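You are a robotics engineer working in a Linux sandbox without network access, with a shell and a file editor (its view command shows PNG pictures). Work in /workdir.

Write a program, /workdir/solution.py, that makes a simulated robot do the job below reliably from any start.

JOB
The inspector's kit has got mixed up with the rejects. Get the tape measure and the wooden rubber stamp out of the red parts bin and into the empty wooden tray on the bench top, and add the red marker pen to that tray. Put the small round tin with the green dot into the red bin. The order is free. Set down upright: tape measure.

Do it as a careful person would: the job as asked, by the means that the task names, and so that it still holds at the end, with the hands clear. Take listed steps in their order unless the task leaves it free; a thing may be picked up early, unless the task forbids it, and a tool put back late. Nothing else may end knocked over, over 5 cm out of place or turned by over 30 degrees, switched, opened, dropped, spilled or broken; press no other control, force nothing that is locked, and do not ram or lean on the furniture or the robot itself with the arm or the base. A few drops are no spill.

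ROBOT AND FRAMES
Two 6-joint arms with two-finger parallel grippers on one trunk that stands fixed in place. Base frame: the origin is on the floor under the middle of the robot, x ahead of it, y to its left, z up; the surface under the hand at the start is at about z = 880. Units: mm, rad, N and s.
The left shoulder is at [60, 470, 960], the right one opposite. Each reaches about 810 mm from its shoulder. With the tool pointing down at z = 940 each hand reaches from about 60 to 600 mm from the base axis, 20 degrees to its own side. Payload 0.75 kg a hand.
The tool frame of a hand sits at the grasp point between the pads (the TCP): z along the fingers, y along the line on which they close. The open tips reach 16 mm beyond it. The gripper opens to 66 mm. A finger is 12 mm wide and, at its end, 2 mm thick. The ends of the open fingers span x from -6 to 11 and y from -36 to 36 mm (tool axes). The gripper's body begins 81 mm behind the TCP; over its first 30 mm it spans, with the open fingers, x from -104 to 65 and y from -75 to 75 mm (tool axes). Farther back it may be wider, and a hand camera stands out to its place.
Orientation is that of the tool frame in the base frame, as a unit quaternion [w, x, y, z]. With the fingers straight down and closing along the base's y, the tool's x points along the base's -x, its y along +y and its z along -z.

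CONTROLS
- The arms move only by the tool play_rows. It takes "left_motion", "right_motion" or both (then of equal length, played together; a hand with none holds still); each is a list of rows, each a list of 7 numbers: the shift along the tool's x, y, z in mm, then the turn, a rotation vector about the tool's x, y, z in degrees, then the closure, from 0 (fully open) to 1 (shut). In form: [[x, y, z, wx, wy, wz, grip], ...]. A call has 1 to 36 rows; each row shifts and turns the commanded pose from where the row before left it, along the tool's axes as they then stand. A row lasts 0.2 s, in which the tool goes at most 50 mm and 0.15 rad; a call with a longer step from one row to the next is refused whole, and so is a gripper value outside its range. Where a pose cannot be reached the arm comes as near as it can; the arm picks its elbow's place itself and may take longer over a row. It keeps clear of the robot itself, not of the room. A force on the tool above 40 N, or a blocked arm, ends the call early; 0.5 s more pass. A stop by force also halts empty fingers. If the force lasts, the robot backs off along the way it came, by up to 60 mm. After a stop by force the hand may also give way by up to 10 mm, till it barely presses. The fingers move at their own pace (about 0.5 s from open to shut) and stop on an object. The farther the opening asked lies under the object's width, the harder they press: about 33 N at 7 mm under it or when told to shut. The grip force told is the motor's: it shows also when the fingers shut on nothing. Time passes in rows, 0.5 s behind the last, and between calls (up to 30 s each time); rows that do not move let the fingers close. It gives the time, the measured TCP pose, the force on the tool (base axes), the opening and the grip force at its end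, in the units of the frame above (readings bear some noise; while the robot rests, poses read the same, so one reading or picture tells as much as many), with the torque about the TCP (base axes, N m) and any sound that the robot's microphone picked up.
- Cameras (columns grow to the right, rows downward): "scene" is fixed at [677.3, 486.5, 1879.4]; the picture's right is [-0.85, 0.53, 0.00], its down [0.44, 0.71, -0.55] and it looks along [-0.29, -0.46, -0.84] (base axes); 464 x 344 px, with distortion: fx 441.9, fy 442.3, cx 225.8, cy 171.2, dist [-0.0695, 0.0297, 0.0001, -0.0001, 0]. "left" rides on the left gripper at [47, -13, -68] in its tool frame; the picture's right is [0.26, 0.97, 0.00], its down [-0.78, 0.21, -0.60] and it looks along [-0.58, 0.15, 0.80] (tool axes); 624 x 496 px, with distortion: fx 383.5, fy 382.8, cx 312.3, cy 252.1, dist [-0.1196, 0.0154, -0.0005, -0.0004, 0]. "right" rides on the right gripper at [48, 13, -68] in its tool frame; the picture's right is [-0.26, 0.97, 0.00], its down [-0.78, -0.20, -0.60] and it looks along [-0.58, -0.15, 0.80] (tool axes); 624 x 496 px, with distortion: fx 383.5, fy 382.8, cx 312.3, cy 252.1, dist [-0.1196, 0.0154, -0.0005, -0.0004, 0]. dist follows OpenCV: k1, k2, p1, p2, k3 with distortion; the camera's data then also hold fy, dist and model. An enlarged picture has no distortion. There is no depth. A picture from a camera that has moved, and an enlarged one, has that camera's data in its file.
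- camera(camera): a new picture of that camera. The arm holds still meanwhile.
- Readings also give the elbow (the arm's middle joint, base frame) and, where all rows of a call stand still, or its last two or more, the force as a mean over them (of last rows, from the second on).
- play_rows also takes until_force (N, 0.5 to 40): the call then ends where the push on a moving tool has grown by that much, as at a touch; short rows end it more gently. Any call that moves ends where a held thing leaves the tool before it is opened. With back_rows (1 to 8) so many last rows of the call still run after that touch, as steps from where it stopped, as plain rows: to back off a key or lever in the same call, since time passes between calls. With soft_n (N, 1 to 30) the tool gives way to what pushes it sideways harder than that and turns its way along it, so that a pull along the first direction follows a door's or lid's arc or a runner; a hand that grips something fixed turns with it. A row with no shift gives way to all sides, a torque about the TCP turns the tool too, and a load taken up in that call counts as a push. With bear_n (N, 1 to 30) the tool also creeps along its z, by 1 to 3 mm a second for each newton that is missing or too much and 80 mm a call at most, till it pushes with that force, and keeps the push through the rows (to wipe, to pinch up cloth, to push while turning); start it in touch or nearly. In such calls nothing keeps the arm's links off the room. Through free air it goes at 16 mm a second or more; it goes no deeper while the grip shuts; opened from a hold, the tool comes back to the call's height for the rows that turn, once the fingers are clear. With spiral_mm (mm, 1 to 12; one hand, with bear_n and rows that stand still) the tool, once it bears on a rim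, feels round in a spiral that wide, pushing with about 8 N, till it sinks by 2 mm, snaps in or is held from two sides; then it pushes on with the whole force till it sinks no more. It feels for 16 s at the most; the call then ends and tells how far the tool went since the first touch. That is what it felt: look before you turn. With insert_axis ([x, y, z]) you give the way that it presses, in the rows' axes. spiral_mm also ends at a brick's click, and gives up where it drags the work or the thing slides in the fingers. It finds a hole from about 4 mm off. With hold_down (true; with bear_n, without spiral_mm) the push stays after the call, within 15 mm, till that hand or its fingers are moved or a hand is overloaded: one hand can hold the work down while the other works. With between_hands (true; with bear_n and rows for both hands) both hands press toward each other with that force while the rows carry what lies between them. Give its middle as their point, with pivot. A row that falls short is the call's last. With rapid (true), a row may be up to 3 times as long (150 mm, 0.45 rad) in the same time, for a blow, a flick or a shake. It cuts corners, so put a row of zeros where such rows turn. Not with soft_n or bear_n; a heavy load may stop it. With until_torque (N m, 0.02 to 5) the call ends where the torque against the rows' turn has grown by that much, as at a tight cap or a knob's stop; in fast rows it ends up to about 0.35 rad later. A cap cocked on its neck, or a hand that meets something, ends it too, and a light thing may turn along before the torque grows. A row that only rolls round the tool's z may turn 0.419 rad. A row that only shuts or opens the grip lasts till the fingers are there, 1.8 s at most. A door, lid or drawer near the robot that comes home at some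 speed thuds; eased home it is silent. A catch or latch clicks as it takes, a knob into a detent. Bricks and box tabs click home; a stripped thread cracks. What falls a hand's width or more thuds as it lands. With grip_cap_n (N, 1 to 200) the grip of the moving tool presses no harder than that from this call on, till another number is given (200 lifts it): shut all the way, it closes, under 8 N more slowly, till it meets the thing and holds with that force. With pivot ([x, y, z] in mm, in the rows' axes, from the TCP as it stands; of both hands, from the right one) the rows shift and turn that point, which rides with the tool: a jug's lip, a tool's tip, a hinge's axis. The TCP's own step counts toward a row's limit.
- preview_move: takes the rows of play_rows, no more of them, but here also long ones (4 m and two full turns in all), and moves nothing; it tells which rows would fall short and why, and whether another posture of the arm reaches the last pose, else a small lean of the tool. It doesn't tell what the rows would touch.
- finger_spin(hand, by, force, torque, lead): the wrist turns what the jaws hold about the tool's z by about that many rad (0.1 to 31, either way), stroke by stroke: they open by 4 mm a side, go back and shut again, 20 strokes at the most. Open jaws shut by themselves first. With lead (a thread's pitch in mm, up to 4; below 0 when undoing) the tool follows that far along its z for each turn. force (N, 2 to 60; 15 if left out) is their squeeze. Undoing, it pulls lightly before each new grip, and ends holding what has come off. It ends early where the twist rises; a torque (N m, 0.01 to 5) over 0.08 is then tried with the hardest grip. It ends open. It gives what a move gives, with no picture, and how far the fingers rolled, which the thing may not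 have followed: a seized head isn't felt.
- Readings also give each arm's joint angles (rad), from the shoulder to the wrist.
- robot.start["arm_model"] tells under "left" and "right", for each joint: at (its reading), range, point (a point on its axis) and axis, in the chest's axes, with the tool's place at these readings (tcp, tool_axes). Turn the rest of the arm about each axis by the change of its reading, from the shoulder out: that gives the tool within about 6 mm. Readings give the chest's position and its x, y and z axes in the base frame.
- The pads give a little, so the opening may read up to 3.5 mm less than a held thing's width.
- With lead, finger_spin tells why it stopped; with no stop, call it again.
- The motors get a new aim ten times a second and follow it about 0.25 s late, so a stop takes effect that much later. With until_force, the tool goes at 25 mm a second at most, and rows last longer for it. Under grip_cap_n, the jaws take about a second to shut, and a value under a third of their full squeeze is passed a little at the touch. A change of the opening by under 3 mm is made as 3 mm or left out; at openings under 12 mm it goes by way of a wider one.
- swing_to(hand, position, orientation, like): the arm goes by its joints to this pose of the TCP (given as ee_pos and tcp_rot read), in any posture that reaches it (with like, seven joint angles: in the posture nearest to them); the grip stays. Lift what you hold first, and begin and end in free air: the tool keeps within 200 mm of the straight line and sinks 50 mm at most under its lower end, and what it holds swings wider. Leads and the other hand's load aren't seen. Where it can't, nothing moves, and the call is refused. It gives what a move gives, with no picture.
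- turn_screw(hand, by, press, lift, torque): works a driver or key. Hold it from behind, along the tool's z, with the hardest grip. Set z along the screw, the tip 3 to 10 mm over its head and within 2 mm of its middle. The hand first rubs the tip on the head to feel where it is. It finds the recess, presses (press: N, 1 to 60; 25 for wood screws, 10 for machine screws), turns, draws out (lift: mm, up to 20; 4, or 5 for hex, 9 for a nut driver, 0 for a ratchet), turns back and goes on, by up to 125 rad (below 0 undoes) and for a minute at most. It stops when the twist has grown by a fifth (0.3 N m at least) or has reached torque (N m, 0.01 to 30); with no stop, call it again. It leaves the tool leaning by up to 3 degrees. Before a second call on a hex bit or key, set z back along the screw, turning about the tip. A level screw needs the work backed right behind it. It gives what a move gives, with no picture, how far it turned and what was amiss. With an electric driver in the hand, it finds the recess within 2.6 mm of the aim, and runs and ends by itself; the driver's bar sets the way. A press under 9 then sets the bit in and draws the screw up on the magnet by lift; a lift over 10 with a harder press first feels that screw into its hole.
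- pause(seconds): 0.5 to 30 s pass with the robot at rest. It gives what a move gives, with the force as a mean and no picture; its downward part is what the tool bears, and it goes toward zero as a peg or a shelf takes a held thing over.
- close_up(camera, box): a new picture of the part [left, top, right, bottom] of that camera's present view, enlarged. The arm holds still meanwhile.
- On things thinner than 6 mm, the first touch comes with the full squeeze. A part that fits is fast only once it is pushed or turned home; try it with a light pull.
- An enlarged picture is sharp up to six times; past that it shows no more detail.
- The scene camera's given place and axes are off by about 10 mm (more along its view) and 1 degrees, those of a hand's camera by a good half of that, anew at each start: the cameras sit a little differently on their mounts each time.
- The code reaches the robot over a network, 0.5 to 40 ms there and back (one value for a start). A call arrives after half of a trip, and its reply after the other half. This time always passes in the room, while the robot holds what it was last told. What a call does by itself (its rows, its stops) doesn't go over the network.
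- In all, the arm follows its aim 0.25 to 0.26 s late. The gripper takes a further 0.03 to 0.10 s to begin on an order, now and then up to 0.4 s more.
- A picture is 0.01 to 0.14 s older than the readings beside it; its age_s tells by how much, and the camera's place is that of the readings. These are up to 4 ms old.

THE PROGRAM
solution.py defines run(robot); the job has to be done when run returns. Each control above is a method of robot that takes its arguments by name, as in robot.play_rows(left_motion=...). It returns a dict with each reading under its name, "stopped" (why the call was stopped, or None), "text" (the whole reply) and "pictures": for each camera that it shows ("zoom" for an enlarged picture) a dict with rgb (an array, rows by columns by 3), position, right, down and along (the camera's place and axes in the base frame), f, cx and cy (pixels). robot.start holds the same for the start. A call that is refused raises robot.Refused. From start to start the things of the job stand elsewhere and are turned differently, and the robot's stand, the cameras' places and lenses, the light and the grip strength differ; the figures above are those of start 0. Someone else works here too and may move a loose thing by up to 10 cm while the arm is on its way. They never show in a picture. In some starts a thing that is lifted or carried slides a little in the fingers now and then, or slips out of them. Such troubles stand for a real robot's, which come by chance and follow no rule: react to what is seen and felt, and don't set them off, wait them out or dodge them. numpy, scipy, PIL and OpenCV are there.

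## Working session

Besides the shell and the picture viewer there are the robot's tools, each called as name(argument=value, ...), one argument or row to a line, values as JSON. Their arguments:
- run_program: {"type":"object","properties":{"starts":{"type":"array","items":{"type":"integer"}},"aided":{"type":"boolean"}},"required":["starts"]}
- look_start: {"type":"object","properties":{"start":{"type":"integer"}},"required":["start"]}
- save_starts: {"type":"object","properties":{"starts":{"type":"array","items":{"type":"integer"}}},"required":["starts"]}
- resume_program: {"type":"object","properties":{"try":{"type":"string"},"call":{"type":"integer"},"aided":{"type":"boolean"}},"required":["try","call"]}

Start 0 reads:
time: 0.0
left_ee_pos: [300.7, 470.3, 1189.5]
left_tcp_rot: [-0.003, 0.0, 1.0, 0.0]
left_contact_force: [-0.1, -0.6, -0.4]
left_moment: [-0.02, -0.03, -0.03]
left_finger_gap: 66.0
left_finger_force: 0.0
left_joint angles: [-0.002, -0.297, 0.0, 1.438, 0.0, 2.009, -0.003]
left_elbow: [29.2, 470.1, 1264.0]
right_ee_pos: [302.1, -185.7, 1191.7]
right_tcp_rot: [-0.003, 0.0, 1.0, -0.004]
right_contact_force: [0.0, -0.3, -0.1]
right_moment: [0.06, -0.05, 0.01]
right_finger_gap: 66.0
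right_finger_force: 0.1
right_joint angles: [0.867, 0.188, 0.0, 0.866, -0.002, 2.1, 0.864]
right_elbow: [134.1, -383.2, 1243.0]
chest position: [0.2, -0.2, 959.9]
chest axes: [[1.0, -0.0002, 0.0], [0.0002, 1.0, 0.0], [0.0, 0.0, 1.0]]
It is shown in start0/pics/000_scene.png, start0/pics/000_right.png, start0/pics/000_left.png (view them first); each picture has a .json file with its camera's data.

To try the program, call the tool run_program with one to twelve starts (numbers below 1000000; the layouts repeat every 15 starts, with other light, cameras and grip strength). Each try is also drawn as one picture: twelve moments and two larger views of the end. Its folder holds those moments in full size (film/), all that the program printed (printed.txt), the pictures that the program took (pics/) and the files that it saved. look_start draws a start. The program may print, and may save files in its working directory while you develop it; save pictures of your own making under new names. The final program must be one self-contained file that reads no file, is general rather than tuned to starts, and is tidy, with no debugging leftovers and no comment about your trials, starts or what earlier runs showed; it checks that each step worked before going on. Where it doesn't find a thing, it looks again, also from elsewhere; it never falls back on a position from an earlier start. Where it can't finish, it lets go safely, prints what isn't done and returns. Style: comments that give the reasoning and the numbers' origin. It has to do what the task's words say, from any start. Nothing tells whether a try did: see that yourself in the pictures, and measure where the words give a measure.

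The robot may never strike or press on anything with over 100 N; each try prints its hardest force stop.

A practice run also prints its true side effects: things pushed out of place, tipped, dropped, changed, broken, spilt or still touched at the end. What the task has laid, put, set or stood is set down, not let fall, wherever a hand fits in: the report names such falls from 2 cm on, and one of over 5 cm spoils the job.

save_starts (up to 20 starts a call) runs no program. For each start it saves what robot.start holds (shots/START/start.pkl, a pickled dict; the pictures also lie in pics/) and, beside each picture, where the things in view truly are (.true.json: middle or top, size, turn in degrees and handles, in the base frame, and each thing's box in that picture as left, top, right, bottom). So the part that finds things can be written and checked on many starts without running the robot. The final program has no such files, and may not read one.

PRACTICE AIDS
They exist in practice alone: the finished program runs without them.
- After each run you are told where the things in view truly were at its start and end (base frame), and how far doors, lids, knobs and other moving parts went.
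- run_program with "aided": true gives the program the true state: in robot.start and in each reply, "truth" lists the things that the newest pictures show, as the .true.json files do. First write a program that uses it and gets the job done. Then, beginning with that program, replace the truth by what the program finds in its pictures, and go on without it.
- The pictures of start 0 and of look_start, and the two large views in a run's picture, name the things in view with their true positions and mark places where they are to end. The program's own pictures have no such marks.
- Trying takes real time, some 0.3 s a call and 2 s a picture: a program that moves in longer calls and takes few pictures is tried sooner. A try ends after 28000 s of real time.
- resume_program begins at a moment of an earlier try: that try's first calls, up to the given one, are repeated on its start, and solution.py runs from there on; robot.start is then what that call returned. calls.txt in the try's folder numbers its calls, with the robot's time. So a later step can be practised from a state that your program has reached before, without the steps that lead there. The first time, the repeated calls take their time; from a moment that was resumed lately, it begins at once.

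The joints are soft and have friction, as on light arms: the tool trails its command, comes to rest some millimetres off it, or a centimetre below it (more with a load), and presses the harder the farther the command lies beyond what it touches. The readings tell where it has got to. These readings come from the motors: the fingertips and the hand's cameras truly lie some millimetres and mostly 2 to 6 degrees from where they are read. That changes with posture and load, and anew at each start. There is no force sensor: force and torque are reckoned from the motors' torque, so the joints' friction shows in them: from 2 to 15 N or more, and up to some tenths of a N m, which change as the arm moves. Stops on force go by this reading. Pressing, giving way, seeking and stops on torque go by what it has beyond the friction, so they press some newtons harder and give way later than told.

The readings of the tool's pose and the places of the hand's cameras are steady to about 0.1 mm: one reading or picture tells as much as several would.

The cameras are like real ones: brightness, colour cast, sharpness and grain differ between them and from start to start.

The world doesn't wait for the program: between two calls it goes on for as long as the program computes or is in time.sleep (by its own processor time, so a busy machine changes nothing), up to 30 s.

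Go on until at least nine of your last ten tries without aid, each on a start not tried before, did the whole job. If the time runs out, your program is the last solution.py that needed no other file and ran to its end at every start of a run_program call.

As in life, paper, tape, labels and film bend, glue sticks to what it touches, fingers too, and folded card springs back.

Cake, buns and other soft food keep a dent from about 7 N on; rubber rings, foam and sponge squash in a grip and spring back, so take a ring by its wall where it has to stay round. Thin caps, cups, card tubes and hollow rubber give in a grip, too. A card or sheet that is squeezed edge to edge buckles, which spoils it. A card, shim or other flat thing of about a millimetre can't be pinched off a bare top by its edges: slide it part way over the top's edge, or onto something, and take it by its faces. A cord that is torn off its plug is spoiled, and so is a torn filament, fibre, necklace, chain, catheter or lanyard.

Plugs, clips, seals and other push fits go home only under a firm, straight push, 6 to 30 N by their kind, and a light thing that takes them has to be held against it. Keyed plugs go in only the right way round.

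```bash
cd /workdir; ls -laR . | head -50; cat start0/pics/*.json; nproc; free -g; python3 -c "import cv2, scipy, numpy, sys; print(cv2.__version__, scipy.__version__, numpy.__version__, sys.version)"; pip list 2>/dev/null
```

```text
.:
total 16
drwxr-xr-x  4 agent agent 4096 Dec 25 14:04 .
drwxr-xr-x 22 root  root  4096 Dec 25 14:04 ..
drwxr-xr-x  2 agent agent 4096 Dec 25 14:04 pics
drwxr-xr-x  3 agent agent 4096 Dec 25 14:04 start0

./pics:
total 8
drwxr-xr-x 2 agent agent 4096 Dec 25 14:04 .
drwxr-xr-x 4 agent agent 4096 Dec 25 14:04 ..

./start0:
total 12
drwxr-xr-x 3 agent agent 4096 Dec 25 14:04 .
drwxr-xr-x 4 agent agent 4096 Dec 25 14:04 ..
drwxr-xr-x 2 agent agent 4096 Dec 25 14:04 pics

./start0/pics:
total 956
drwxr-xr-x 2 agent agent   4096 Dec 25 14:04 .
drwxr-xr-x 3 agent agent   4096 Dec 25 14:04 ..
-rw-r--r-- 1 agent agent    274 Jan  1  1970 000_left.json
-rw-r--r-- 1 agent agent 333124 Jan  1  1970 000_left.png
-rw-r--r-- 1 agent agent    279 Jan  1  1970 000_right.json
-rw-r--r-- 1 agent agent 390273 Jan  1  1970 000_right.png
-rw-r--r-- 1 agent agent    275 Jan  1  1970 000_scene.json
-rw-r--r-- 1 agent agent 227191 Jan  1  1970 000_scene.png
{"position": [254.1, 458.0, 1257.4], "right": [-0.2572, 0.9663, 0.0013], "down": [0.78, 0.2067, 0.5907], "along": [0.5706, 0.1529, -0.8068], "f": 383.5, "cx": 312.3, "cy": 252.1, "fy": 382.8, "dist": [-0.1196, 0.0154, -0.0005, -0.0004, 0], "model": "radial", "age_s": 0.033}{"position": [255.7, -172.9, 1259.5], "right": [0.2549, 0.9669, -0.0106], "down": [0.7791, -0.1989, 0.5944], "along": [0.5727, -0.1597, -0.8041], "f": 383.5, "cx": 312.3, "cy": 252.1, "fy": 382.8, "dist": [-0.1196, 0.0154, -0.0005, -0.0004, 0], "model": "radial", "age_s": 0.046}{"position": [677.3, 486.5, 1879.4], "right": [-0.8481, 0.5298,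 0.0], "down": [0.4436, 0.7101, -0.5467], "along": [-0.2897, -0.4637, -0.8373], "f": 441.9, "cx": 225.8, "cy": 171.2, "fy": 442.3, "dist": [-0.0695, 0.0297, 0.0001, -0.0001, 0], "model": "radial", "age_s": 0.039}2
               total        used        free      shared  buff/cache   available
Mem:               3           0           3           0           0           3
Swap:              0           0           0
4.12.0 1.16.1 2.3.5 3.13.15 (main, Aug  5 2026, 12:25:43) [GCC 15.3.0]
```

View /workdir/start0/pics/000_scene.png

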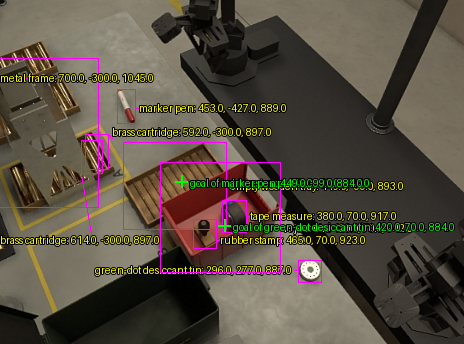

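View /workdir/start0/pics/000_right.png

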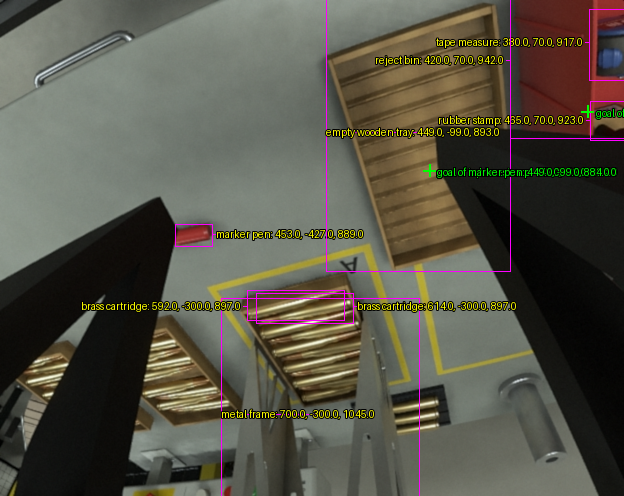

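View /workdir/start0/pics/000_left.png

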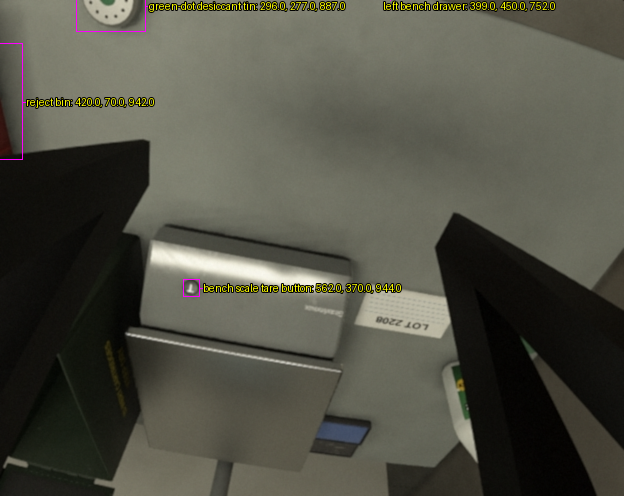

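save_starts(
  starts=[0,1,2,3,4,5,6,7,8,9,10,11,12,13,14],
)

```text
shots/0: start.pkl, pics/000_scene.true.json, pics/000_right.true.json, pics/000_left.true.json
shots/1: start.pkl, pics/000_scene.true.json, pics/000_right.true.json, pics/000_left.true.json
shots/2: start.pkl, pics/000_scene.true.json, pics/000_right.true.json, pics/000_left.true.json
shots/3: start.pkl, pics/000_scene.true.json, pics/000_right.true.json, pics/000_left.true.json
shots/4: start.pkl, pics/000_scene.true.json, pics/000_right.true.json, pics/000_left.true.json
shots/5: start.pkl, pics/000_scene.true.json, pics/000_right.true.json, pics/000_left.true.json
shots/6: start.pkl, pics/000_scene.true.json, pics/000_right.true.json, pics/000_left.true.json
shots/7: start.pkl, pics/000_scene.true.json, pics/000_right.true.json, pics/000_left.true.json
shots/8: start.pkl, pics/000_scene.true.json, pics/000_right.true.json, pics/000_left.true.json
shots/9: start.pkl, pics/000_scene.true.json, pics/000_right.true.json, pics/000_left.true.json
shots/10: start.pkl, pics/000_scene.true.json, pics/000_right.true.json, pics/000_left.true.json
shots/11: start.pkl, pics/000_scene.true.json, pics/000_right.true.json, pics/000_left.true.json
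shots/12: start.pkl, pics/000_scene.true.json, pics/000_right.true.json, pics/000_left.true.json
shots/13: start.pkl, pics/000_scene.true.json, pics/000_right.true.json, pics/000_left.true.json
shots/14: start.pkl, pics/000_scene.true.json, pics/000_right.true.json, pics/000_left.true.json
```

```bash
cd /workdir; ls -R shots/0; cat shots/0/pics/000_scene.true.json; echo; cat shots/0/pics/000_right.true.json; echo; python3 -c "
import pickle
s=pickle.load(open('shots/0/start.pkl','rb'))
for k,v in s.items():
    if k=='pictures':
        for c,p in v.items(): print(c,{a:(b if a!='rgb' else b.shape) for a,b in p.items()})
    else: print(k,':',v)
"
```

```text
shots/0:
pics
start.pkl

shots/0/pics:
000_left.json
000_left.png
000_left.true.json
000_right.json
000_right.png
000_right.true.json
000_scene.json
000_scene.png
000_scene.true.json
{"time_s": 0.0, "things": [{"name": "tape measure", "centre": [380.0, 70.0, 917.0], "size": [72.0, 32.0, 67.0], "yaw": -90.0, "tilt": 1, "foot_top_z": [884.0, 951.0], "box": [222, 200, 246, 232]}, {"name": "wooden tray", "top": [449.0, -99.0, 884.0], "size": [136.0, 236.0], "yaw": 91.0}, {"name": "rubber stamp", "centre": [465.0, 70.0, 923.0], "size": [62.0, 30.0, 78.0], "yaw": -90.0, "tilt": 0, "foot_top_z": [884.0, 962.0], "box": [193, 219, 216, 248]}, {"name": "marker pen", "centre": [453.0, -427.0, 889.0], "size": [135.0, 20.0, 18.0], "yaw": 83.0, "tilt": 0, "foot_top_z": [880.0, 898.0], "box": [117, 89, 135, 123]}, {"name": "green-dot desiccant tin", "centre": [296.0, 277.0, 887.0], "size": [52.0, 52.0, 14.0], "yaw": -125.0, "tilt": 0, "foot_top_z": [880.0, 894.0], "box": [298, 260, 321, 282]}, {"name": "reject bin", "top": [420.0, 70.0, 884.0], "size": [136.0, 221.0], "yaw": -90.0}, {"name": "empty wooden tray", "centre": [449.0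, -99.0, 893.0], "size": [146.0, 250.0, 27.0], "yaw": 91.0, "tilt": 0, "foot_top_z": [880.0, 907.0], "box": [123, 142, 226, 229]}, {"name": "bench scale tare button", "centre": [562.0, 370.0, 944.0], "handles": [[561.0, 370.0, 946.0]], "moves": "slides", "axis": [0.51, 0.0, -0.86], "now": -0.0, "shut_open": [0.0, 2.0]}, {"name": "reject bin", "centre": [420.0, 70.0, 942.0], "size": [150.0, 235.0, 125.0], "yaw": -90.0, "tilt": 0, "foot_top_z": [880.0, 1005.0], "handles": [[306.0, 70.0, 945.0]], "box": [160, 162, 280, 272]}, {"name": "metal frame", "centre": [700.0, -300.0, 1045.0], "size": [164.0, 132.0, 330.0], "yaw": -90.0, "tilt": 0, "foot_top_z": [880.0, 1210.0], "box": [-11, 58, 98, 207]}, {"name": "brass cartridge", "centre": [592.0, -300.0, 897.0], "size": [20.0, 20.0, 136.0], "yaw": 3.0, "tilt": 91, "foot_top_z": [884.0, 910.0], "box": [85, 134, 108, 169]}, {"name": "brass cartridge", "centre": [614.0, -300.0, 897.0], "size": [20.0, 20.0, 136.0], "yaw": 3.0, "tilt": 91, "foot_top_z": [884.0, 910.0], "box": [81, 140, 102, 173]}, {"name": "left bench drawer", "centre": [399.0, 450.0, 752.0], "handles": [[237.0, 450.0, 782.0]], "moves": "slides", "axis": [-1.0, 0.0, 0.0], "now": 0.0, "shut_open": [0.0, 360.0]}]}
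{"time_s": 0.0, "things": [{"name": "tape measure", "centre": [380.0, 70.0, 917.0], "size": [72.0, 32.0, 67.0], "yaw": -90.0, "tilt": 1, "foot_top_z": [884.0, 951.0], "box": [589, 9, 637, 80]}, {"name": "wooden tray", "top": [449.0, -99.0, 884.0], "size": [136.0, 236.0], "yaw": 91.0}, {"name": "rubber stamp", "centre": [465.0, 70.0, 923.0], "size": [62.0, 30.0, 78.0], "yaw": -90.0, "tilt": 0, "foot_top_z": [884.0, 962.0], "box": [590, 101, 642, 140]}, {"name": "marker pen", "centre": [453.0, -427.0, 889.0], "size": [135.0, 20.0, 18.0], "yaw": 83.0, "tilt": 0, "foot_top_z": [880.0, 898.0], "box": [175, 224, 212, 246]}, {"name": "green-dot desiccant tin", "centre": [296.0, 277.0, 887.0], "size": [52.0, 52.0, 14.0], "yaw": -125.0, "tilt": 0, "foot_top_z": [880.0, 894.0]}, {"name": "reject bin", "top": [420.0, 70.0, 884.0], "size": [136.0, 221.0], "yaw": -90.0}, {"name": "empty wooden tray", "centre": [449.0, -99.0, 893.0], "size": [146.0, 250.0, 27.0], "yaw": 91.0, "tilt": 0, "foot_top_z": [880.0, 907.0], "box": [326, -4, 510, 271]}, {"name": "bench scale tare button", "centre": [562.0, 370.0, 944.0], "handles": [[561.0, 370.0, 946.0]], "moves": "slides", "axis": [0.51, 0.0, -0.86], "now": -0.0, "shut_open": [0.0, 2.0]}, {"name": "reject bin", "centre": [420.0, 70.0, 942.0], "size": [150.0, 235.0, 125.0], "yaw": -90.0, "tilt": 0, "foot_top_z": [880.0, 1005.0], "handles": [[306.0, 70.0, 945.0]], "box": [510, -14, 642, 138]}, {"name": "metal frame", "centre": [700.0, -300.0, 1045.0], "size": [164.0, 132.0, 330.0], "yaw": -90.0, "tilt": 0, "foot_top_z": [880.0, 1210.0], "box": [221, 298, 419, 525]}, {"name": "brass cartridge", "centre": [592.0, -300.0, 897.0], "size": [20.0, 20.0, 136.0], "yaw": 3.0, "tilt": 91, "foot_top_z": [884.0, 910.0], "box": [247, 290, 344, 320]}, {"name":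 "brass cartridge", "centre": [614.0, -300.0, 897.0], "size": [20.0, 20.0, 136.0], "yaw": 3.0, "tilt": 91, "foot_top_z": [884.0, 910.0], "box": [256, 293, 353, 323]}, {"name": "left bench drawer", "centre": [399.0, 450.0, 752.0], "handles": [[237.0, 450.0, 782.0]], "moves": "slides", "axis": [-1.0, 0.0, 0.0], "now": 0.0, "shut_open": [0.0, 360.0]}]}
stopped : None
text : time: 0.0
left_ee_pos: [300.7, 470.3, 1189.5]
left_tcp_rot: [-0.003, 0.0, 1.0, 0.0]
left_contact_force: [-0.1, -0.6, -0.4]
left_moment: [-0.02, -0.03, -0.03]
left_finger_gap: 66.0
left_finger_force: 0.0
left_joint angles: [-0.002, -0.297, 0.0, 1.438, 0.0, 2.009, -0.003]
left_elbow: [29.2, 470.1, 1264.0]
right_ee_pos: [302.1, -185.7, 1191.7]
right_tcp_rot: [-0.003, 0.0, 1.0, -0.004]
right_contact_force: [0.0, -0.3, -0.1]
right_moment: [0.06, -0.05, 0.01]
right_finger_gap: 66.0
right_finger_force: 0.1
right_joint angles: [0.867, 0.188, 0.0, 0.866, -0.002, 2.1, 0.864]
right_elbow: [134.1, -383.2, 1243.0]
chest position: [0.2, -0.2, 959.9]
chest axes: [[1.0, -0.0002, 0.0], [0.0002, 1.0, 0.0], [0.0, 0.0, 1.0]]
time : 0.0
left_ee_pos : [300.7, 470.3, 1189.5]
left_tcp_rot : [-0.003, 0.0, 1.0, 0.0]
left_contact_force : [-0.1, -0.6, -0.4]
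left_moment : [-0.02, -0.03, -0.03]
left_finger_gap : 66.0
left_finger_force : 0.0
left_joint angles : [-0.002, -0.297, 0.0, 1.438, 0.0, 2.009, -0.003]
left_elbow : [29.2, 470.1, 1264.0]
right_ee_pos : [302.1, -185.7, 1191.7]
right_tcp_rot : [-0.003, 0.0, 1.0, -0.004]
right_contact_force : [0.0, -0.3, -0.1]
right_moment : [0.06, -0.05, 0.01]
right_finger_gap : 66.0
right_finger_force : 0.1
right_joint angles : [0.867, 0.188, 0.0, 0.866, -0.002, 2.1, 0.864]
right_elbow : [134.1, -383.2, 1243.0]
chest position : [0.2, -0.2, 959.9]
chest axes : [[1.0, -0.0002, 0.0], [0.0002, 1.0, 0.0], [0.0, 0.0, 1.0]]
scene {'position': array([ 677.3,  486.5, 1879.4]), 'right': array([-0.8481,  0.5298,  0.    ]), 'down': array([ 0.4436,  0.7101, -0.5467]), 'along': array([-0.2897, -0.4637, -0.8373]), 'f': 441.9, 'cx': 225.8, 'cy': 171.2, 'fy': 442.3, 'dist': array([-0.0695,  0.0297,  0.0001, -0.0001,  0.    ]), 'model': 'radial', 'age_s': 0.039, 'rgb': (344, 464, 3)}
right {'position': array([ 255.7, -172.9, 1259.5]), 'right': array([ 0.2549,  0.9669, -0.0106]), 'down': array([ 0.7791, -0.1989,  0.5944]), 'along': array([ 0.5727, -0.1597, -0.8041]), 'f': 383.5, 'cx': 312.3, 'cy': 252.1, 'fy': 382.8, 'dist': array([-0.1196,  0.0154, -0.0005, -0.0004,  0.    ]), 'model': 'radial', 'age_s': 0.046, 'rgb': (496, 624, 3)}
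left {'position': array([ 254.1,  458. , 1257.4]), 'right': array([-0.2572,  0.9663,  0.0013]), 'down': array([0.78  , 0.2067, 0.5907]), 'along': array([ 0.5706,  0.1529, -0.8068]), 'f': 383.5, 'cx': 312.3, 'cy': 252.1, 'fy': 382.8, 'dist': array([-0.1196,  0.0154, -0.0005, -0.0004,  0.    ]), 'model': 'radial', 'age_s': 0.033, 'rgb': (496, 624, 3)}
arm_model : {'left': {'at': [-0.00244, -0.29618, 0.0, 1.43798, 0.00052, 2.008, -0.00279], 'range': [[-3.05433, 3.05433], [-1.81514, 1.22173], [0.0, 0.0], [0.03491, 3.10669], [-3.05433, 3.05433], [-1.8326, 2.19911], [-3.05433, 3.05433]], 'point': [[60.0, 470.0, -48.0], [60.0, 470.0, 0.0], [60.0, 470.0, 0.0], [29.4, 469.9, 304.3], [211.3, 470.4, 387.5], [302.2, 470.6, 429.1], [301.3, 470.6, 324.4]], 'axis': [[0.0, 0.0, -1.0], [-0.0025, 1.0, 0.0], [0.0, 0.0, 0.0], [-0.0025, 1.0, 0.0], [-0.9093, -0.0023, -0.416], [-0.0023, 1.0, -0.0004], [0.0081, 0.0004, 1.0]], 'slides': [False, False, False, False, False, False, False], 'tcp': [300.6, 470.5, 229.4], 'tool_axes': [[-1.0, -0.0004, 0.0074], [-0.0004, 1.0, -0.0004], [-0.0074, -0.0004, -1.0]]}, 'right': {'at': [0.86673, 0.18884, 0.0, 0.86533, -0.00157, 2.09876, 0.86446], 'range': [[-3.05433, 3.05433], [-1.81514, 1.22173], [0.0, 0.0], [0.03491, 3.10669], [-3.05433, 3.05433], [-1.8326, 2.19911], [-3.05433, 3.05433]], 'point': [[60.0, -470.0, -48.1], [60.0, -470.0, 0.0], [60.0, -470.0, 0.0], [134.3, -382.5, 283.5], [246.9, -250.0, 382.3], [303.2, -183.7, 431.7], [302.5, -184.7, 326.9]], 'axis': [[0.0, 0.0, 1.0], [-0.7622, 0.6474, 0.0], [0.0, 0.0, 0.0], [-0.7622, 0.6474, 0.0], [0.5629, 0.6627, 0.494], [-0.7617, 0.6479, -0.0013], [-0.0064, -0.0095, -0.9999]], 'slides': [False, False, False, False, False, False, False], 'tcp': [302.0, -185.6, 231.9], 'tool_axes': [[-1.0, -0.0006, 0.0056],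 [-0.0007, 1.0, -0.0095], [-0.0056, -0.0095, -0.9999]]}}
```

```bash
cd /workdir; mkdir -p viz; python3 -c "
import pickle, numpy as np, cv2
ims=[]
for i in range(15):
    s=pickle.load(open(f'shots/{i}/start.pkl','rb'))
    im=s['pictures']['scene']['rgb'][:,:,::-1].copy()
    print(i, im.shape, s['pictures']['scene']['position'], s['left_ee_pos'], s['right_ee_pos'])
    im=cv2.resize(im,(464,344))
    cv2.putText(im,str(i),(5,20),0,0.7,(0,255,255),2)
    ims.append(im)
ims.append(np.zeros_like(ims[0]))
g=np.vstack([np.hstack(ims[r*4:r*4+4]) for r in range(4)])
cv2.imwrite('viz/scenes.png',g)
"
```

```text
0 (344, 464, 3) [ 677.3  486.5 1879.4] [300.7, 470.3, 1189.5] [302.1, -185.7, 1191.7]
1 (344, 464, 3) [ 786.2 -385.2 1836.3] [258.1, 133.4, 1191.8] [300.3, -470.0, 1159.0]
2 (344, 464, 3) [ 846.1 -253.1 1828. ] [256.2, 136.2, 1191.6] [300.4, -470.1, 1158.2]
3 (344, 464, 3) [ 791.3 -585.8 1636.9] [300.4, 470.2, 1157.9] [300.7, -470.5, 1158.4]
4 (344, 464, 3) [ 831.8  393.1 1847.9] [300.6, 470.0, 1186.3] [258.5, -131.8, 1191.1]
5 (344, 464, 3) [ 918.2 -229.8 1845. ] [260.5, 128.3, 1191.7] [300.5, -470.7, 1158.3]
6 (344, 464, 3) [ 768.3 -621.3 1586.5] [300.8, 469.7, 1158.2] [300.6, -470.6, 1158.3]
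7 (344, 464, 3) [-553.4  564.4 1737.4] [286.4, 209.4, 1192.4] [300.4, -470.2, 1158.1]
8 (344, 464, 3) [ 806.7  168.4 1826.9] [256.2, 136.3, 1191.8] [257.7, -134.1, 1191.9]
9 (344, 464, 3) [1044.8   59.7 1536.9] [251.2, 145.0, 1192.2] [265.1, -118.3, 1190.7]
10 (344, 464, 3) [ 957.3   25.4 1771.3] [300.5, 469.6, 1157.9] [300.6, -469.7, 1158.2]
11 (344, 464, 3) [ 836.4  306.1 1881.4] [300.5, 470.3, 1189.5] [303.2, -183.5, 1192.3]
12 (344, 464, 3) [ 705.2 -438.4 1857. ] [262.9, 124.1, 1191.9] [300.7, -470.1, 1158.0]
13 (344, 464, 3) [ 547.1  492.9 1741.6] [257.4, 134.9, 1192.5] [300.7, -469.7, 1158.8]
14 (344, 464, 3) [1102.4   25.  1577.4] [300.2, 469.5, 1158.3] [300.5, -470.2, 1158.5]
```

View /workdir/viz/scenes.png

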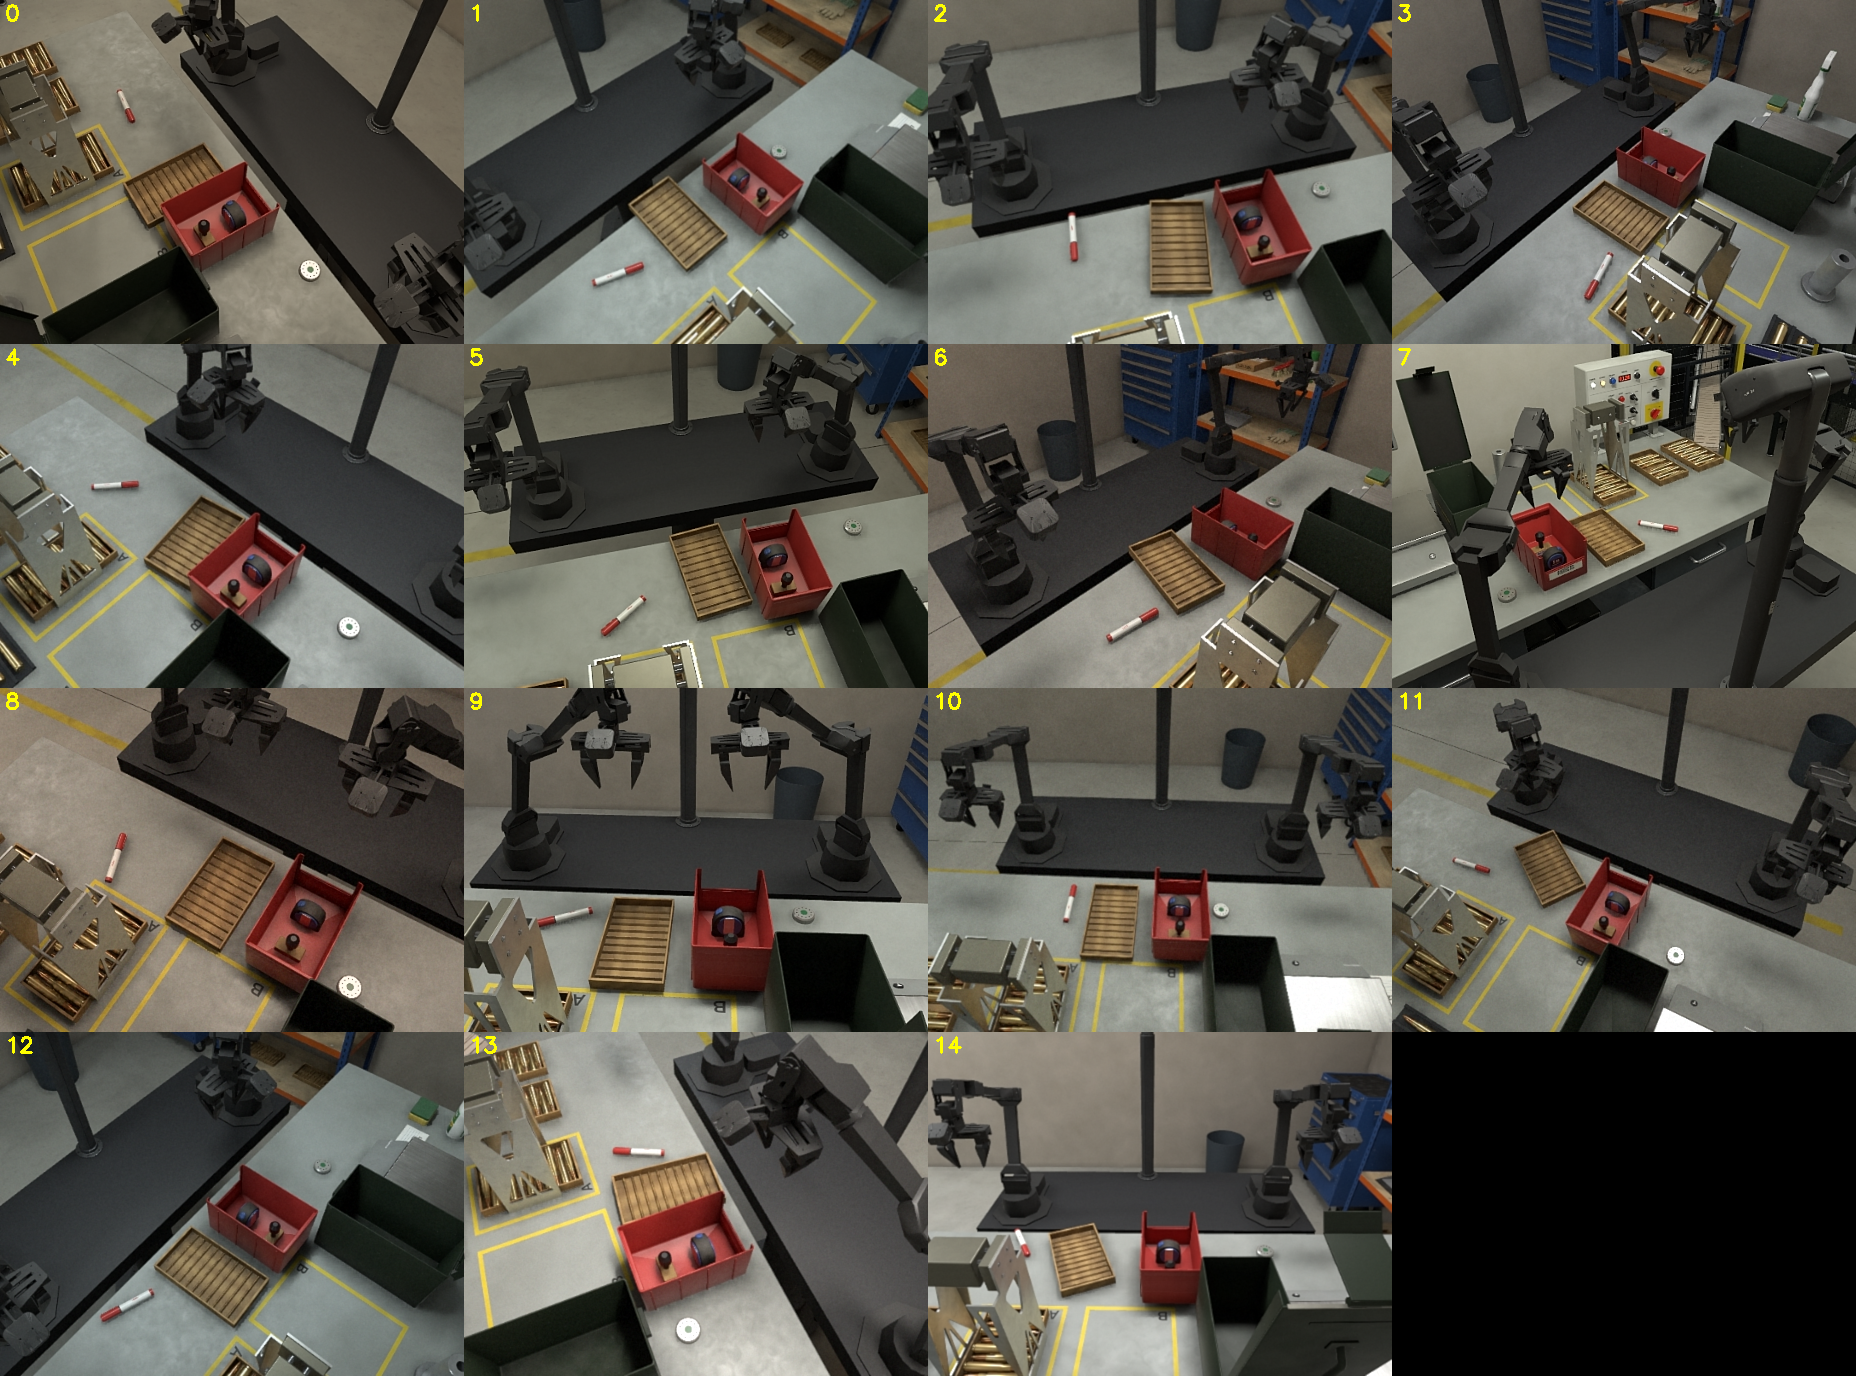

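```bash
cd /workdir; python3 -c "
import json
for i in range(15):
    T={}
    for c in ['scene','left','right']:
        for t in json.load(open(f'shots/{i}/pics/000_{c}.true.json'))['things']:
            if 'centre' in t: T.setdefault((t['name'],tuple(t['centre'])),t)
    print('---',i)
    for (n,c),t in sorted(T.items()):
        if 'cartridge' in n or 'drawer' in n or 'button' in n: continue
        print('  ',n,c,t.get('size'),t.get('yaw'),t.get('tilt'),t.get('foot_top_z'))
"
```

```text
--- 0
   empty wooden tray (449.0, -99.0, 893.0) [146.0, 250.0, 27.0] 91.0 0 [880.0, 907.0]
   green-dot desiccant tin (296.0, 277.0, 887.0) [52.0, 52.0, 14.0] -125.0 0 [880.0, 894.0]
   marker pen (453.0, -427.0, 889.0) [135.0, 20.0, 18.0] 83.0 0 [880.0, 898.0]
   metal frame (700.0, -300.0, 1045.0) [164.0, 132.0, 330.0] -90.0 0 [880.0, 1210.0]
   reject bin (420.0, 70.0, 942.0) [150.0, 235.0, 125.0] -90.0 0 [880.0, 1005.0]
   rubber stamp (465.0, 70.0, 923.0) [62.0, 30.0, 78.0] -90.0 0 [884.0, 962.0]
   tape measure (380.0, 70.0, 917.0) [72.0, 32.0, 67.0] -90.0 1 [884.0, 951.0]
--- 1
   empty wooden tray (399.0, -90.0, 893.0) [146.0, 250.0, 27.0] 89.0 0 [880.0, 907.0]
   green-dot desiccant tin (434.0, 305.0, 887.0) [52.0, 52.0, 14.0] -132.0 0 [880.0, 894.0]
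   marker pen (409.0, -300.0, 889.0) [135.0, 20.0, 18.0] 69.0 0 [880.0, 898.0]
   reject bin (470.0, 120.0, 942.0) [150.0, 235.0, 125.0] -90.0 0 [880.0, 1005.0]
   rubber stamp (515.0, 120.0, 923.0) [62.0, 30.0, 78.0] -90.0 0 [884.0, 962.0]
   tape measure (430.0, 120.0, 917.0) [72.0, 32.0, 67.0] -90.0 1 [884.0, 951.0]
--- 2
   empty wooden tray (395.0, -69.0, 893.0) [146.0, 250.0, 27.0] 76.0 0 [880.0, 907.0]
   green-dot desiccant tin (329.0, 369.0, 887.0) [52.0, 52.0, 14.0] -78.0 0 [880.0, 894.0]
   marker pen (305.0, -327.0, 889.0) [135.0, 20.0, 18.0] -4.0 0 [880.0, 898.0]
   reject bin (420.0, 120.0, 942.0) [150.0, 235.0, 125.0] -90.0 0 [880.0, 1005.0]
   rubber stamp (465.0, 120.0, 923.0) [62.0, 30.0, 78.0] -90.0 0 [884.0, 962.0]
   tape measure (380.0, 120.0, 917.0) [72.0, 32.0, 67.0] -90.0 1 [884.0, 951.0]
--- 3
   green-dot desiccant tin (304.0, 302.0, 887.0) [52.0, 52.0, 14.0] -57.0 0 [880.0, 894.0]
   lot card (600.0, 640.0, 881.0) [127.0, 76.0, 2.0] -90.0 0 [879.0, 883.0]
   marker pen (496.0, -314.0, 889.0) [135.0, 20.0, 18.0] -75.0 0 [880.0, 898.0]
   metal frame (700.0, -300.0, 1045.0) [164.0, 132.0, 330.0] -90.0 0 [880.0, 1210.0]
   rubber stamp (465.0, 70.0, 923.0) [62.0, 30.0, 78.0] -90.0 0 [884.0, 962.0]
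   tape measure (380.0, 70.0, 917.0) [72.0, 32.0, 67.0] -90.0 1 [884.0, 951.0]
--- 4
   empty wooden tray (409.0, -111.0, 893.0) [146.0, 250.0, 27.0] 99.0 0 [880.0, 907.0]
   green-dot desiccant tin (342.0, 317.0, 887.0) [52.0, 52.0, 14.0] 131.0 0 [880.0, 894.0]
   marker pen (432.0, -421.0, 889.0) [135.0, 20.0, 18.0] 138.0 0 [880.0, 898.0]
   reject bin (420.0, 70.0, 942.0) [150.0, 235.0, 125.0] -90.0 0 [880.0, 1005.0]
   rubber stamp (465.0, 70.0, 923.0) [62.0, 30.0, 78.0] -90.0 0 [884.0, 962.0]
   tape measure (380.0, 70.0, 917.0) [72.0, 32.0, 67.0] -90.0 1 [884.0, 951.0]
--- 5
   empty wooden tray (418.0, -54.0, 893.0) [146.0, 250.0, 27.0] 95.0 0 [880.0, 907.0]
   green-dot desiccant tin (374.0, 389.0, 887.0) [52.0, 52.0, 14.0] -42.0 0 [880.0, 894.0]
   marker pen (497.0, -292.0, 889.0) [135.0, 20.0, 18.0] -57.0 0 [880.0, 898.0]
   reject bin (470.0, 120.0, 942.0) [150.0, 235.0, 125.0] -90.0 0 [880.0, 1005.0]
   rubber stamp (515.0, 120.0, 923.0) [62.0, 30.0, 78.0] -90.0 0 [884.0, 962.0]
   tape measure (430.0, 120.0, 917.0) [72.0, 32.0, 67.0] -90.0 1 [884.0, 951.0]
--- 6
   empty wooden tray (357.0, -126.0, 893.0) [146.0, 250.0, 27.0] 77.0 0 [880.0, 907.0]
   green-dot desiccant tin (378.0, 352.0, 887.0) [52.0, 52.0, 14.0] -130.0 0 [880.0, 894.0]
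   lot card (600.0, 640.0, 881.0) [127.0, 76.0, 2.0] -90.0 0 [879.0, 883.0]
   marker pen (413.0, -321.0, 889.0) [135.0, 20.0, 18.0] 81.0 0 [880.0, 898.0]
   metal frame (700.0, -300.0, 1045.0) [164.0, 132.0, 330.0] -90.0 0 [880.0, 1210.0]
   rubber stamp (465.0, 70.0, 923.0) [62.0, 30.0, 78.0] -90.0 0 [884.0, 962.0]
   tape measure (380.0, 70.0, 917.0) [72.0, 32.0, 67.0] -90.0 1 [884.0, 951.0]
--- 7
   empty wooden tray (420.0, -30.0, 893.0) [146.0, 250.0, 27.0] -90.0 0 [880.0, 907.0]
   green-dot desiccant tin (350.0, 334.0, 887.0) [52.0, 52.0, 14.0] 89.0 0 [880.0, 894.0]
   marker pen (364.0, -209.0, 889.0) [135.0, 20.0, 18.0] -143.0 0 [880.0, 898.0]
   reject bin (420.0, 170.0, 942.0) [150.0, 235.0, 125.0] -90.0 0 [880.0, 1005.0]
   rubber stamp (465.0, 170.0, 923.0) [62.0, 30.0, 78.0] -90.0 0 [884.0, 962.0]
   tape measure (380.0, 170.0, 917.0) [72.0, 32.0, 67.0] -90.0 1 [884.0, 951.0]
--- 8
   empty wooden tray (420.0, -80.0, 893.0) [146.0, 250.0, 27.0] -90.0 0 [880.0, 907.0]
   green-dot desiccant tin (472.0, 265.0, 887.0) [52.0, 52.0, 14.0] -83.0 0 [880.0, 894.0]
   marker pen (473.0, -350.0, 889.0) [135.0, 20.0, 18.0] -158.0 0 [880.0, 898.0]
   reject bin (420.0, 120.0, 942.0) [150.0, 235.0, 125.0] -90.0 0 [880.0, 1005.0]
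   rubber stamp (465.0, 120.0, 923.0) [62.0, 30.0, 78.0] -90.0 0 [884.0, 962.0]
   tape measure (380.0, 120.0, 917.0) [72.0, 32.0, 67.0] -90.0 1 [884.0, 951.0]
--- 9
   empty wooden tray (420.0, -80.0, 893.0) [146.0, 250.0, 27.0] -90.0 0 [880.0, 907.0]
   green-dot desiccant tin (315.0, 301.0, 887.0) [52.0, 52.0, 14.0] -176.0 0 [880.0, 894.0]
   marker pen (355.0, -263.0, 889.0) [135.0, 20.0, 18.0] -64.0 0 [880.0, 898.0]
   reject bin (420.0, 120.0, 942.0) [150.0, 235.0, 125.0] -90.0 0 [880.0, 1005.0]
   rubber stamp (465.0, 120.0, 923.0) [62.0, 30.0, 78.0] -90.0 0 [884.0, 962.0]
   tape measure (380.0, 120.0, 917.0) [72.0, 32.0, 67.0] -90.0 1 [884.0, 951.0]
--- 10
   green-dot desiccant tin (369.0, 200.0, 887.0) [52.0, 52.0, 14.0] -163.0 0 [880.0, 894.0]
   lot card (600.0, 640.0, 881.0) [127.0, 76.0, 2.0] -90.0 0 [879.0, 883.0]
   marker pen (363.0, -269.0, 889.0) [135.0, 20.0, 18.0] -179.0 0 [880.0, 898.0]
   metal frame (700.0, -300.0, 1045.0) [164.0, 132.0, 330.0] -90.0 0 [880.0, 1210.0]
   rubber stamp (465.0, 70.0, 923.0) [62.0, 30.0, 78.0] -90.0 0 [884.0, 962.0]
   tape measure (380.0, 70.0, 917.0) [72.0, 32.0, 67.0] -90.0 1 [884.0, 951.0]
--- 11
   empty wooden tray (351.0, -192.0, 893.0) [146.0, 250.0, 27.0] 146.0 0 [880.0, 907.0]
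   green-dot desiccant tin (446.0, 283.0, 887.0) [52.0, 52.0, 14.0] -27.0 0 [880.0, 894.0]
   marker pen (457.0, -427.0, 889.0) [135.0, 20.0, 18.0] 97.0 0 [880.0, 898.0]
   metal frame (700.0, -300.0, 1045.0) [164.0, 132.0, 330.0] -90.0 0 [880.0, 1210.0]
   reject bin (420.0, 70.0, 942.0) [150.0, 235.0, 125.0] -90.0 0 [880.0, 1005.0]
   rubber stamp (465.0, 70.0, 923.0) [62.0, 30.0, 78.0] -90.0 0 [884.0, 962.0]
   tape measure (380.0, 70.0, 917.0) [72.0, 32.0, 67.0] -90.0 1 [884.0, 951.0]
--- 12
   empty wooden tray (405.0, -110.0, 893.0) [146.0, 250.0, 27.0] 92.0 0 [880.0, 907.0]
   green-dot desiccant tin (438.0, 367.0, 887.0) [52.0, 52.0, 14.0] 128.0 0 [880.0, 894.0]
   marker pen (299.0, -297.0, 889.0) [135.0, 20.0, 18.0] -109.0 0 [880.0, 898.0]
   metal frame (700.0, -300.0, 1045.0) [164.0, 132.0, 330.0] -90.0 0 [880.0, 1210.0]
   reject bin (420.0, 70.0, 942.0) [150.0, 235.0, 125.0] -90.0 0 [880.0, 1005.0]
   rubber stamp (465.0, 70.0, 923.0) [62.0, 30.0, 78.0] -90.0 0 [884.0, 962.0]
   tape measure (380.0, 70.0, 917.0) [72.0, 32.0, 67.0] -90.0 1 [884.0, 951.0]
--- 13
   empty wooden tray (389.0, -76.0, 893.0) [146.0, 250.0, 27.0] 84.0 0 [880.0, 907.0]
   green-dot desiccant tin (471.0, 260.0, 887.0) [52.0, 52.0, 14.0] -11.0 0 [880.0, 894.0]
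   marker pen (416.0, -222.0, 889.0) [135.0, 20.0, 18.0] -26.0 0 [880.0, 898.0]
   reject bin (420.0, 120.0, 942.0) [150.0, 235.0, 125.0] -90.0 0 [880.0, 1005.0]
   rubber stamp (465.0, 120.0, 923.0) [62.0, 30.0, 78.0] -90.0 0 [884.0, 962.0]
   tape measure (380.0, 120.0, 917.0) [72.0, 32.0, 67.0] -90.0 1 [884.0, 951.0]
--- 14
   empty wooden tray (377.0, -188.0, 893.0) [146.0, 250.0, 27.0] -68.0 0 [880.0, 907.0]
   green-dot desiccant tin (343.0, 364.0, 887.0) [52.0, 52.0, 14.0] -27.0 0 [880.0, 894.0]
   lot card (600.0, 640.0, 881.0) [127.0, 76.0, 2.0] -90.0 0 [879.0, 883.0]
   marker pen (314.0, -380.0, 889.0) [135.0, 20.0, 18.0] 32.0 0 [880.0, 898.0]
   metal frame (700.0, -300.0, 1045.0) [164.0, 132.0, 330.0] -90.0 0 [880.0, 1210.0]
   rubber stamp (465.0, 70.0, 923.0) [62.0, 30.0, 78.0] -90.0 0 [884.0, 962.0]
   tape measure (380.0, 70.0, 917.0) [72.0, 32.0, 67.0] -90.0 1 [884.0, 951.0]
```

```bash
cd /workdir; python3 -c "
import pickle, numpy as np, cv2
for c in ['left','right']:
    ims=[]
    for i in range(15):
        s=pickle.load(open(f'shots/{i}/start.pkl','rb'))
        im=s['pictures'][c]['rgb'][:,:,::-1].copy()
        im=cv2.resize(im,(468,372))
        cv2.putText(im,str(i),(5,20),0,0.7,(0,255,255),2)
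        ims.append(im)
    ims.append(np.zeros_like(ims[0]))
    g=np.vstack([np.hstack(ims[r*4:r*4+4]) for r in range(4)])
    cv2.imwrite(f'viz/{c}s.png',g)
"
```

```text
(no output)
```

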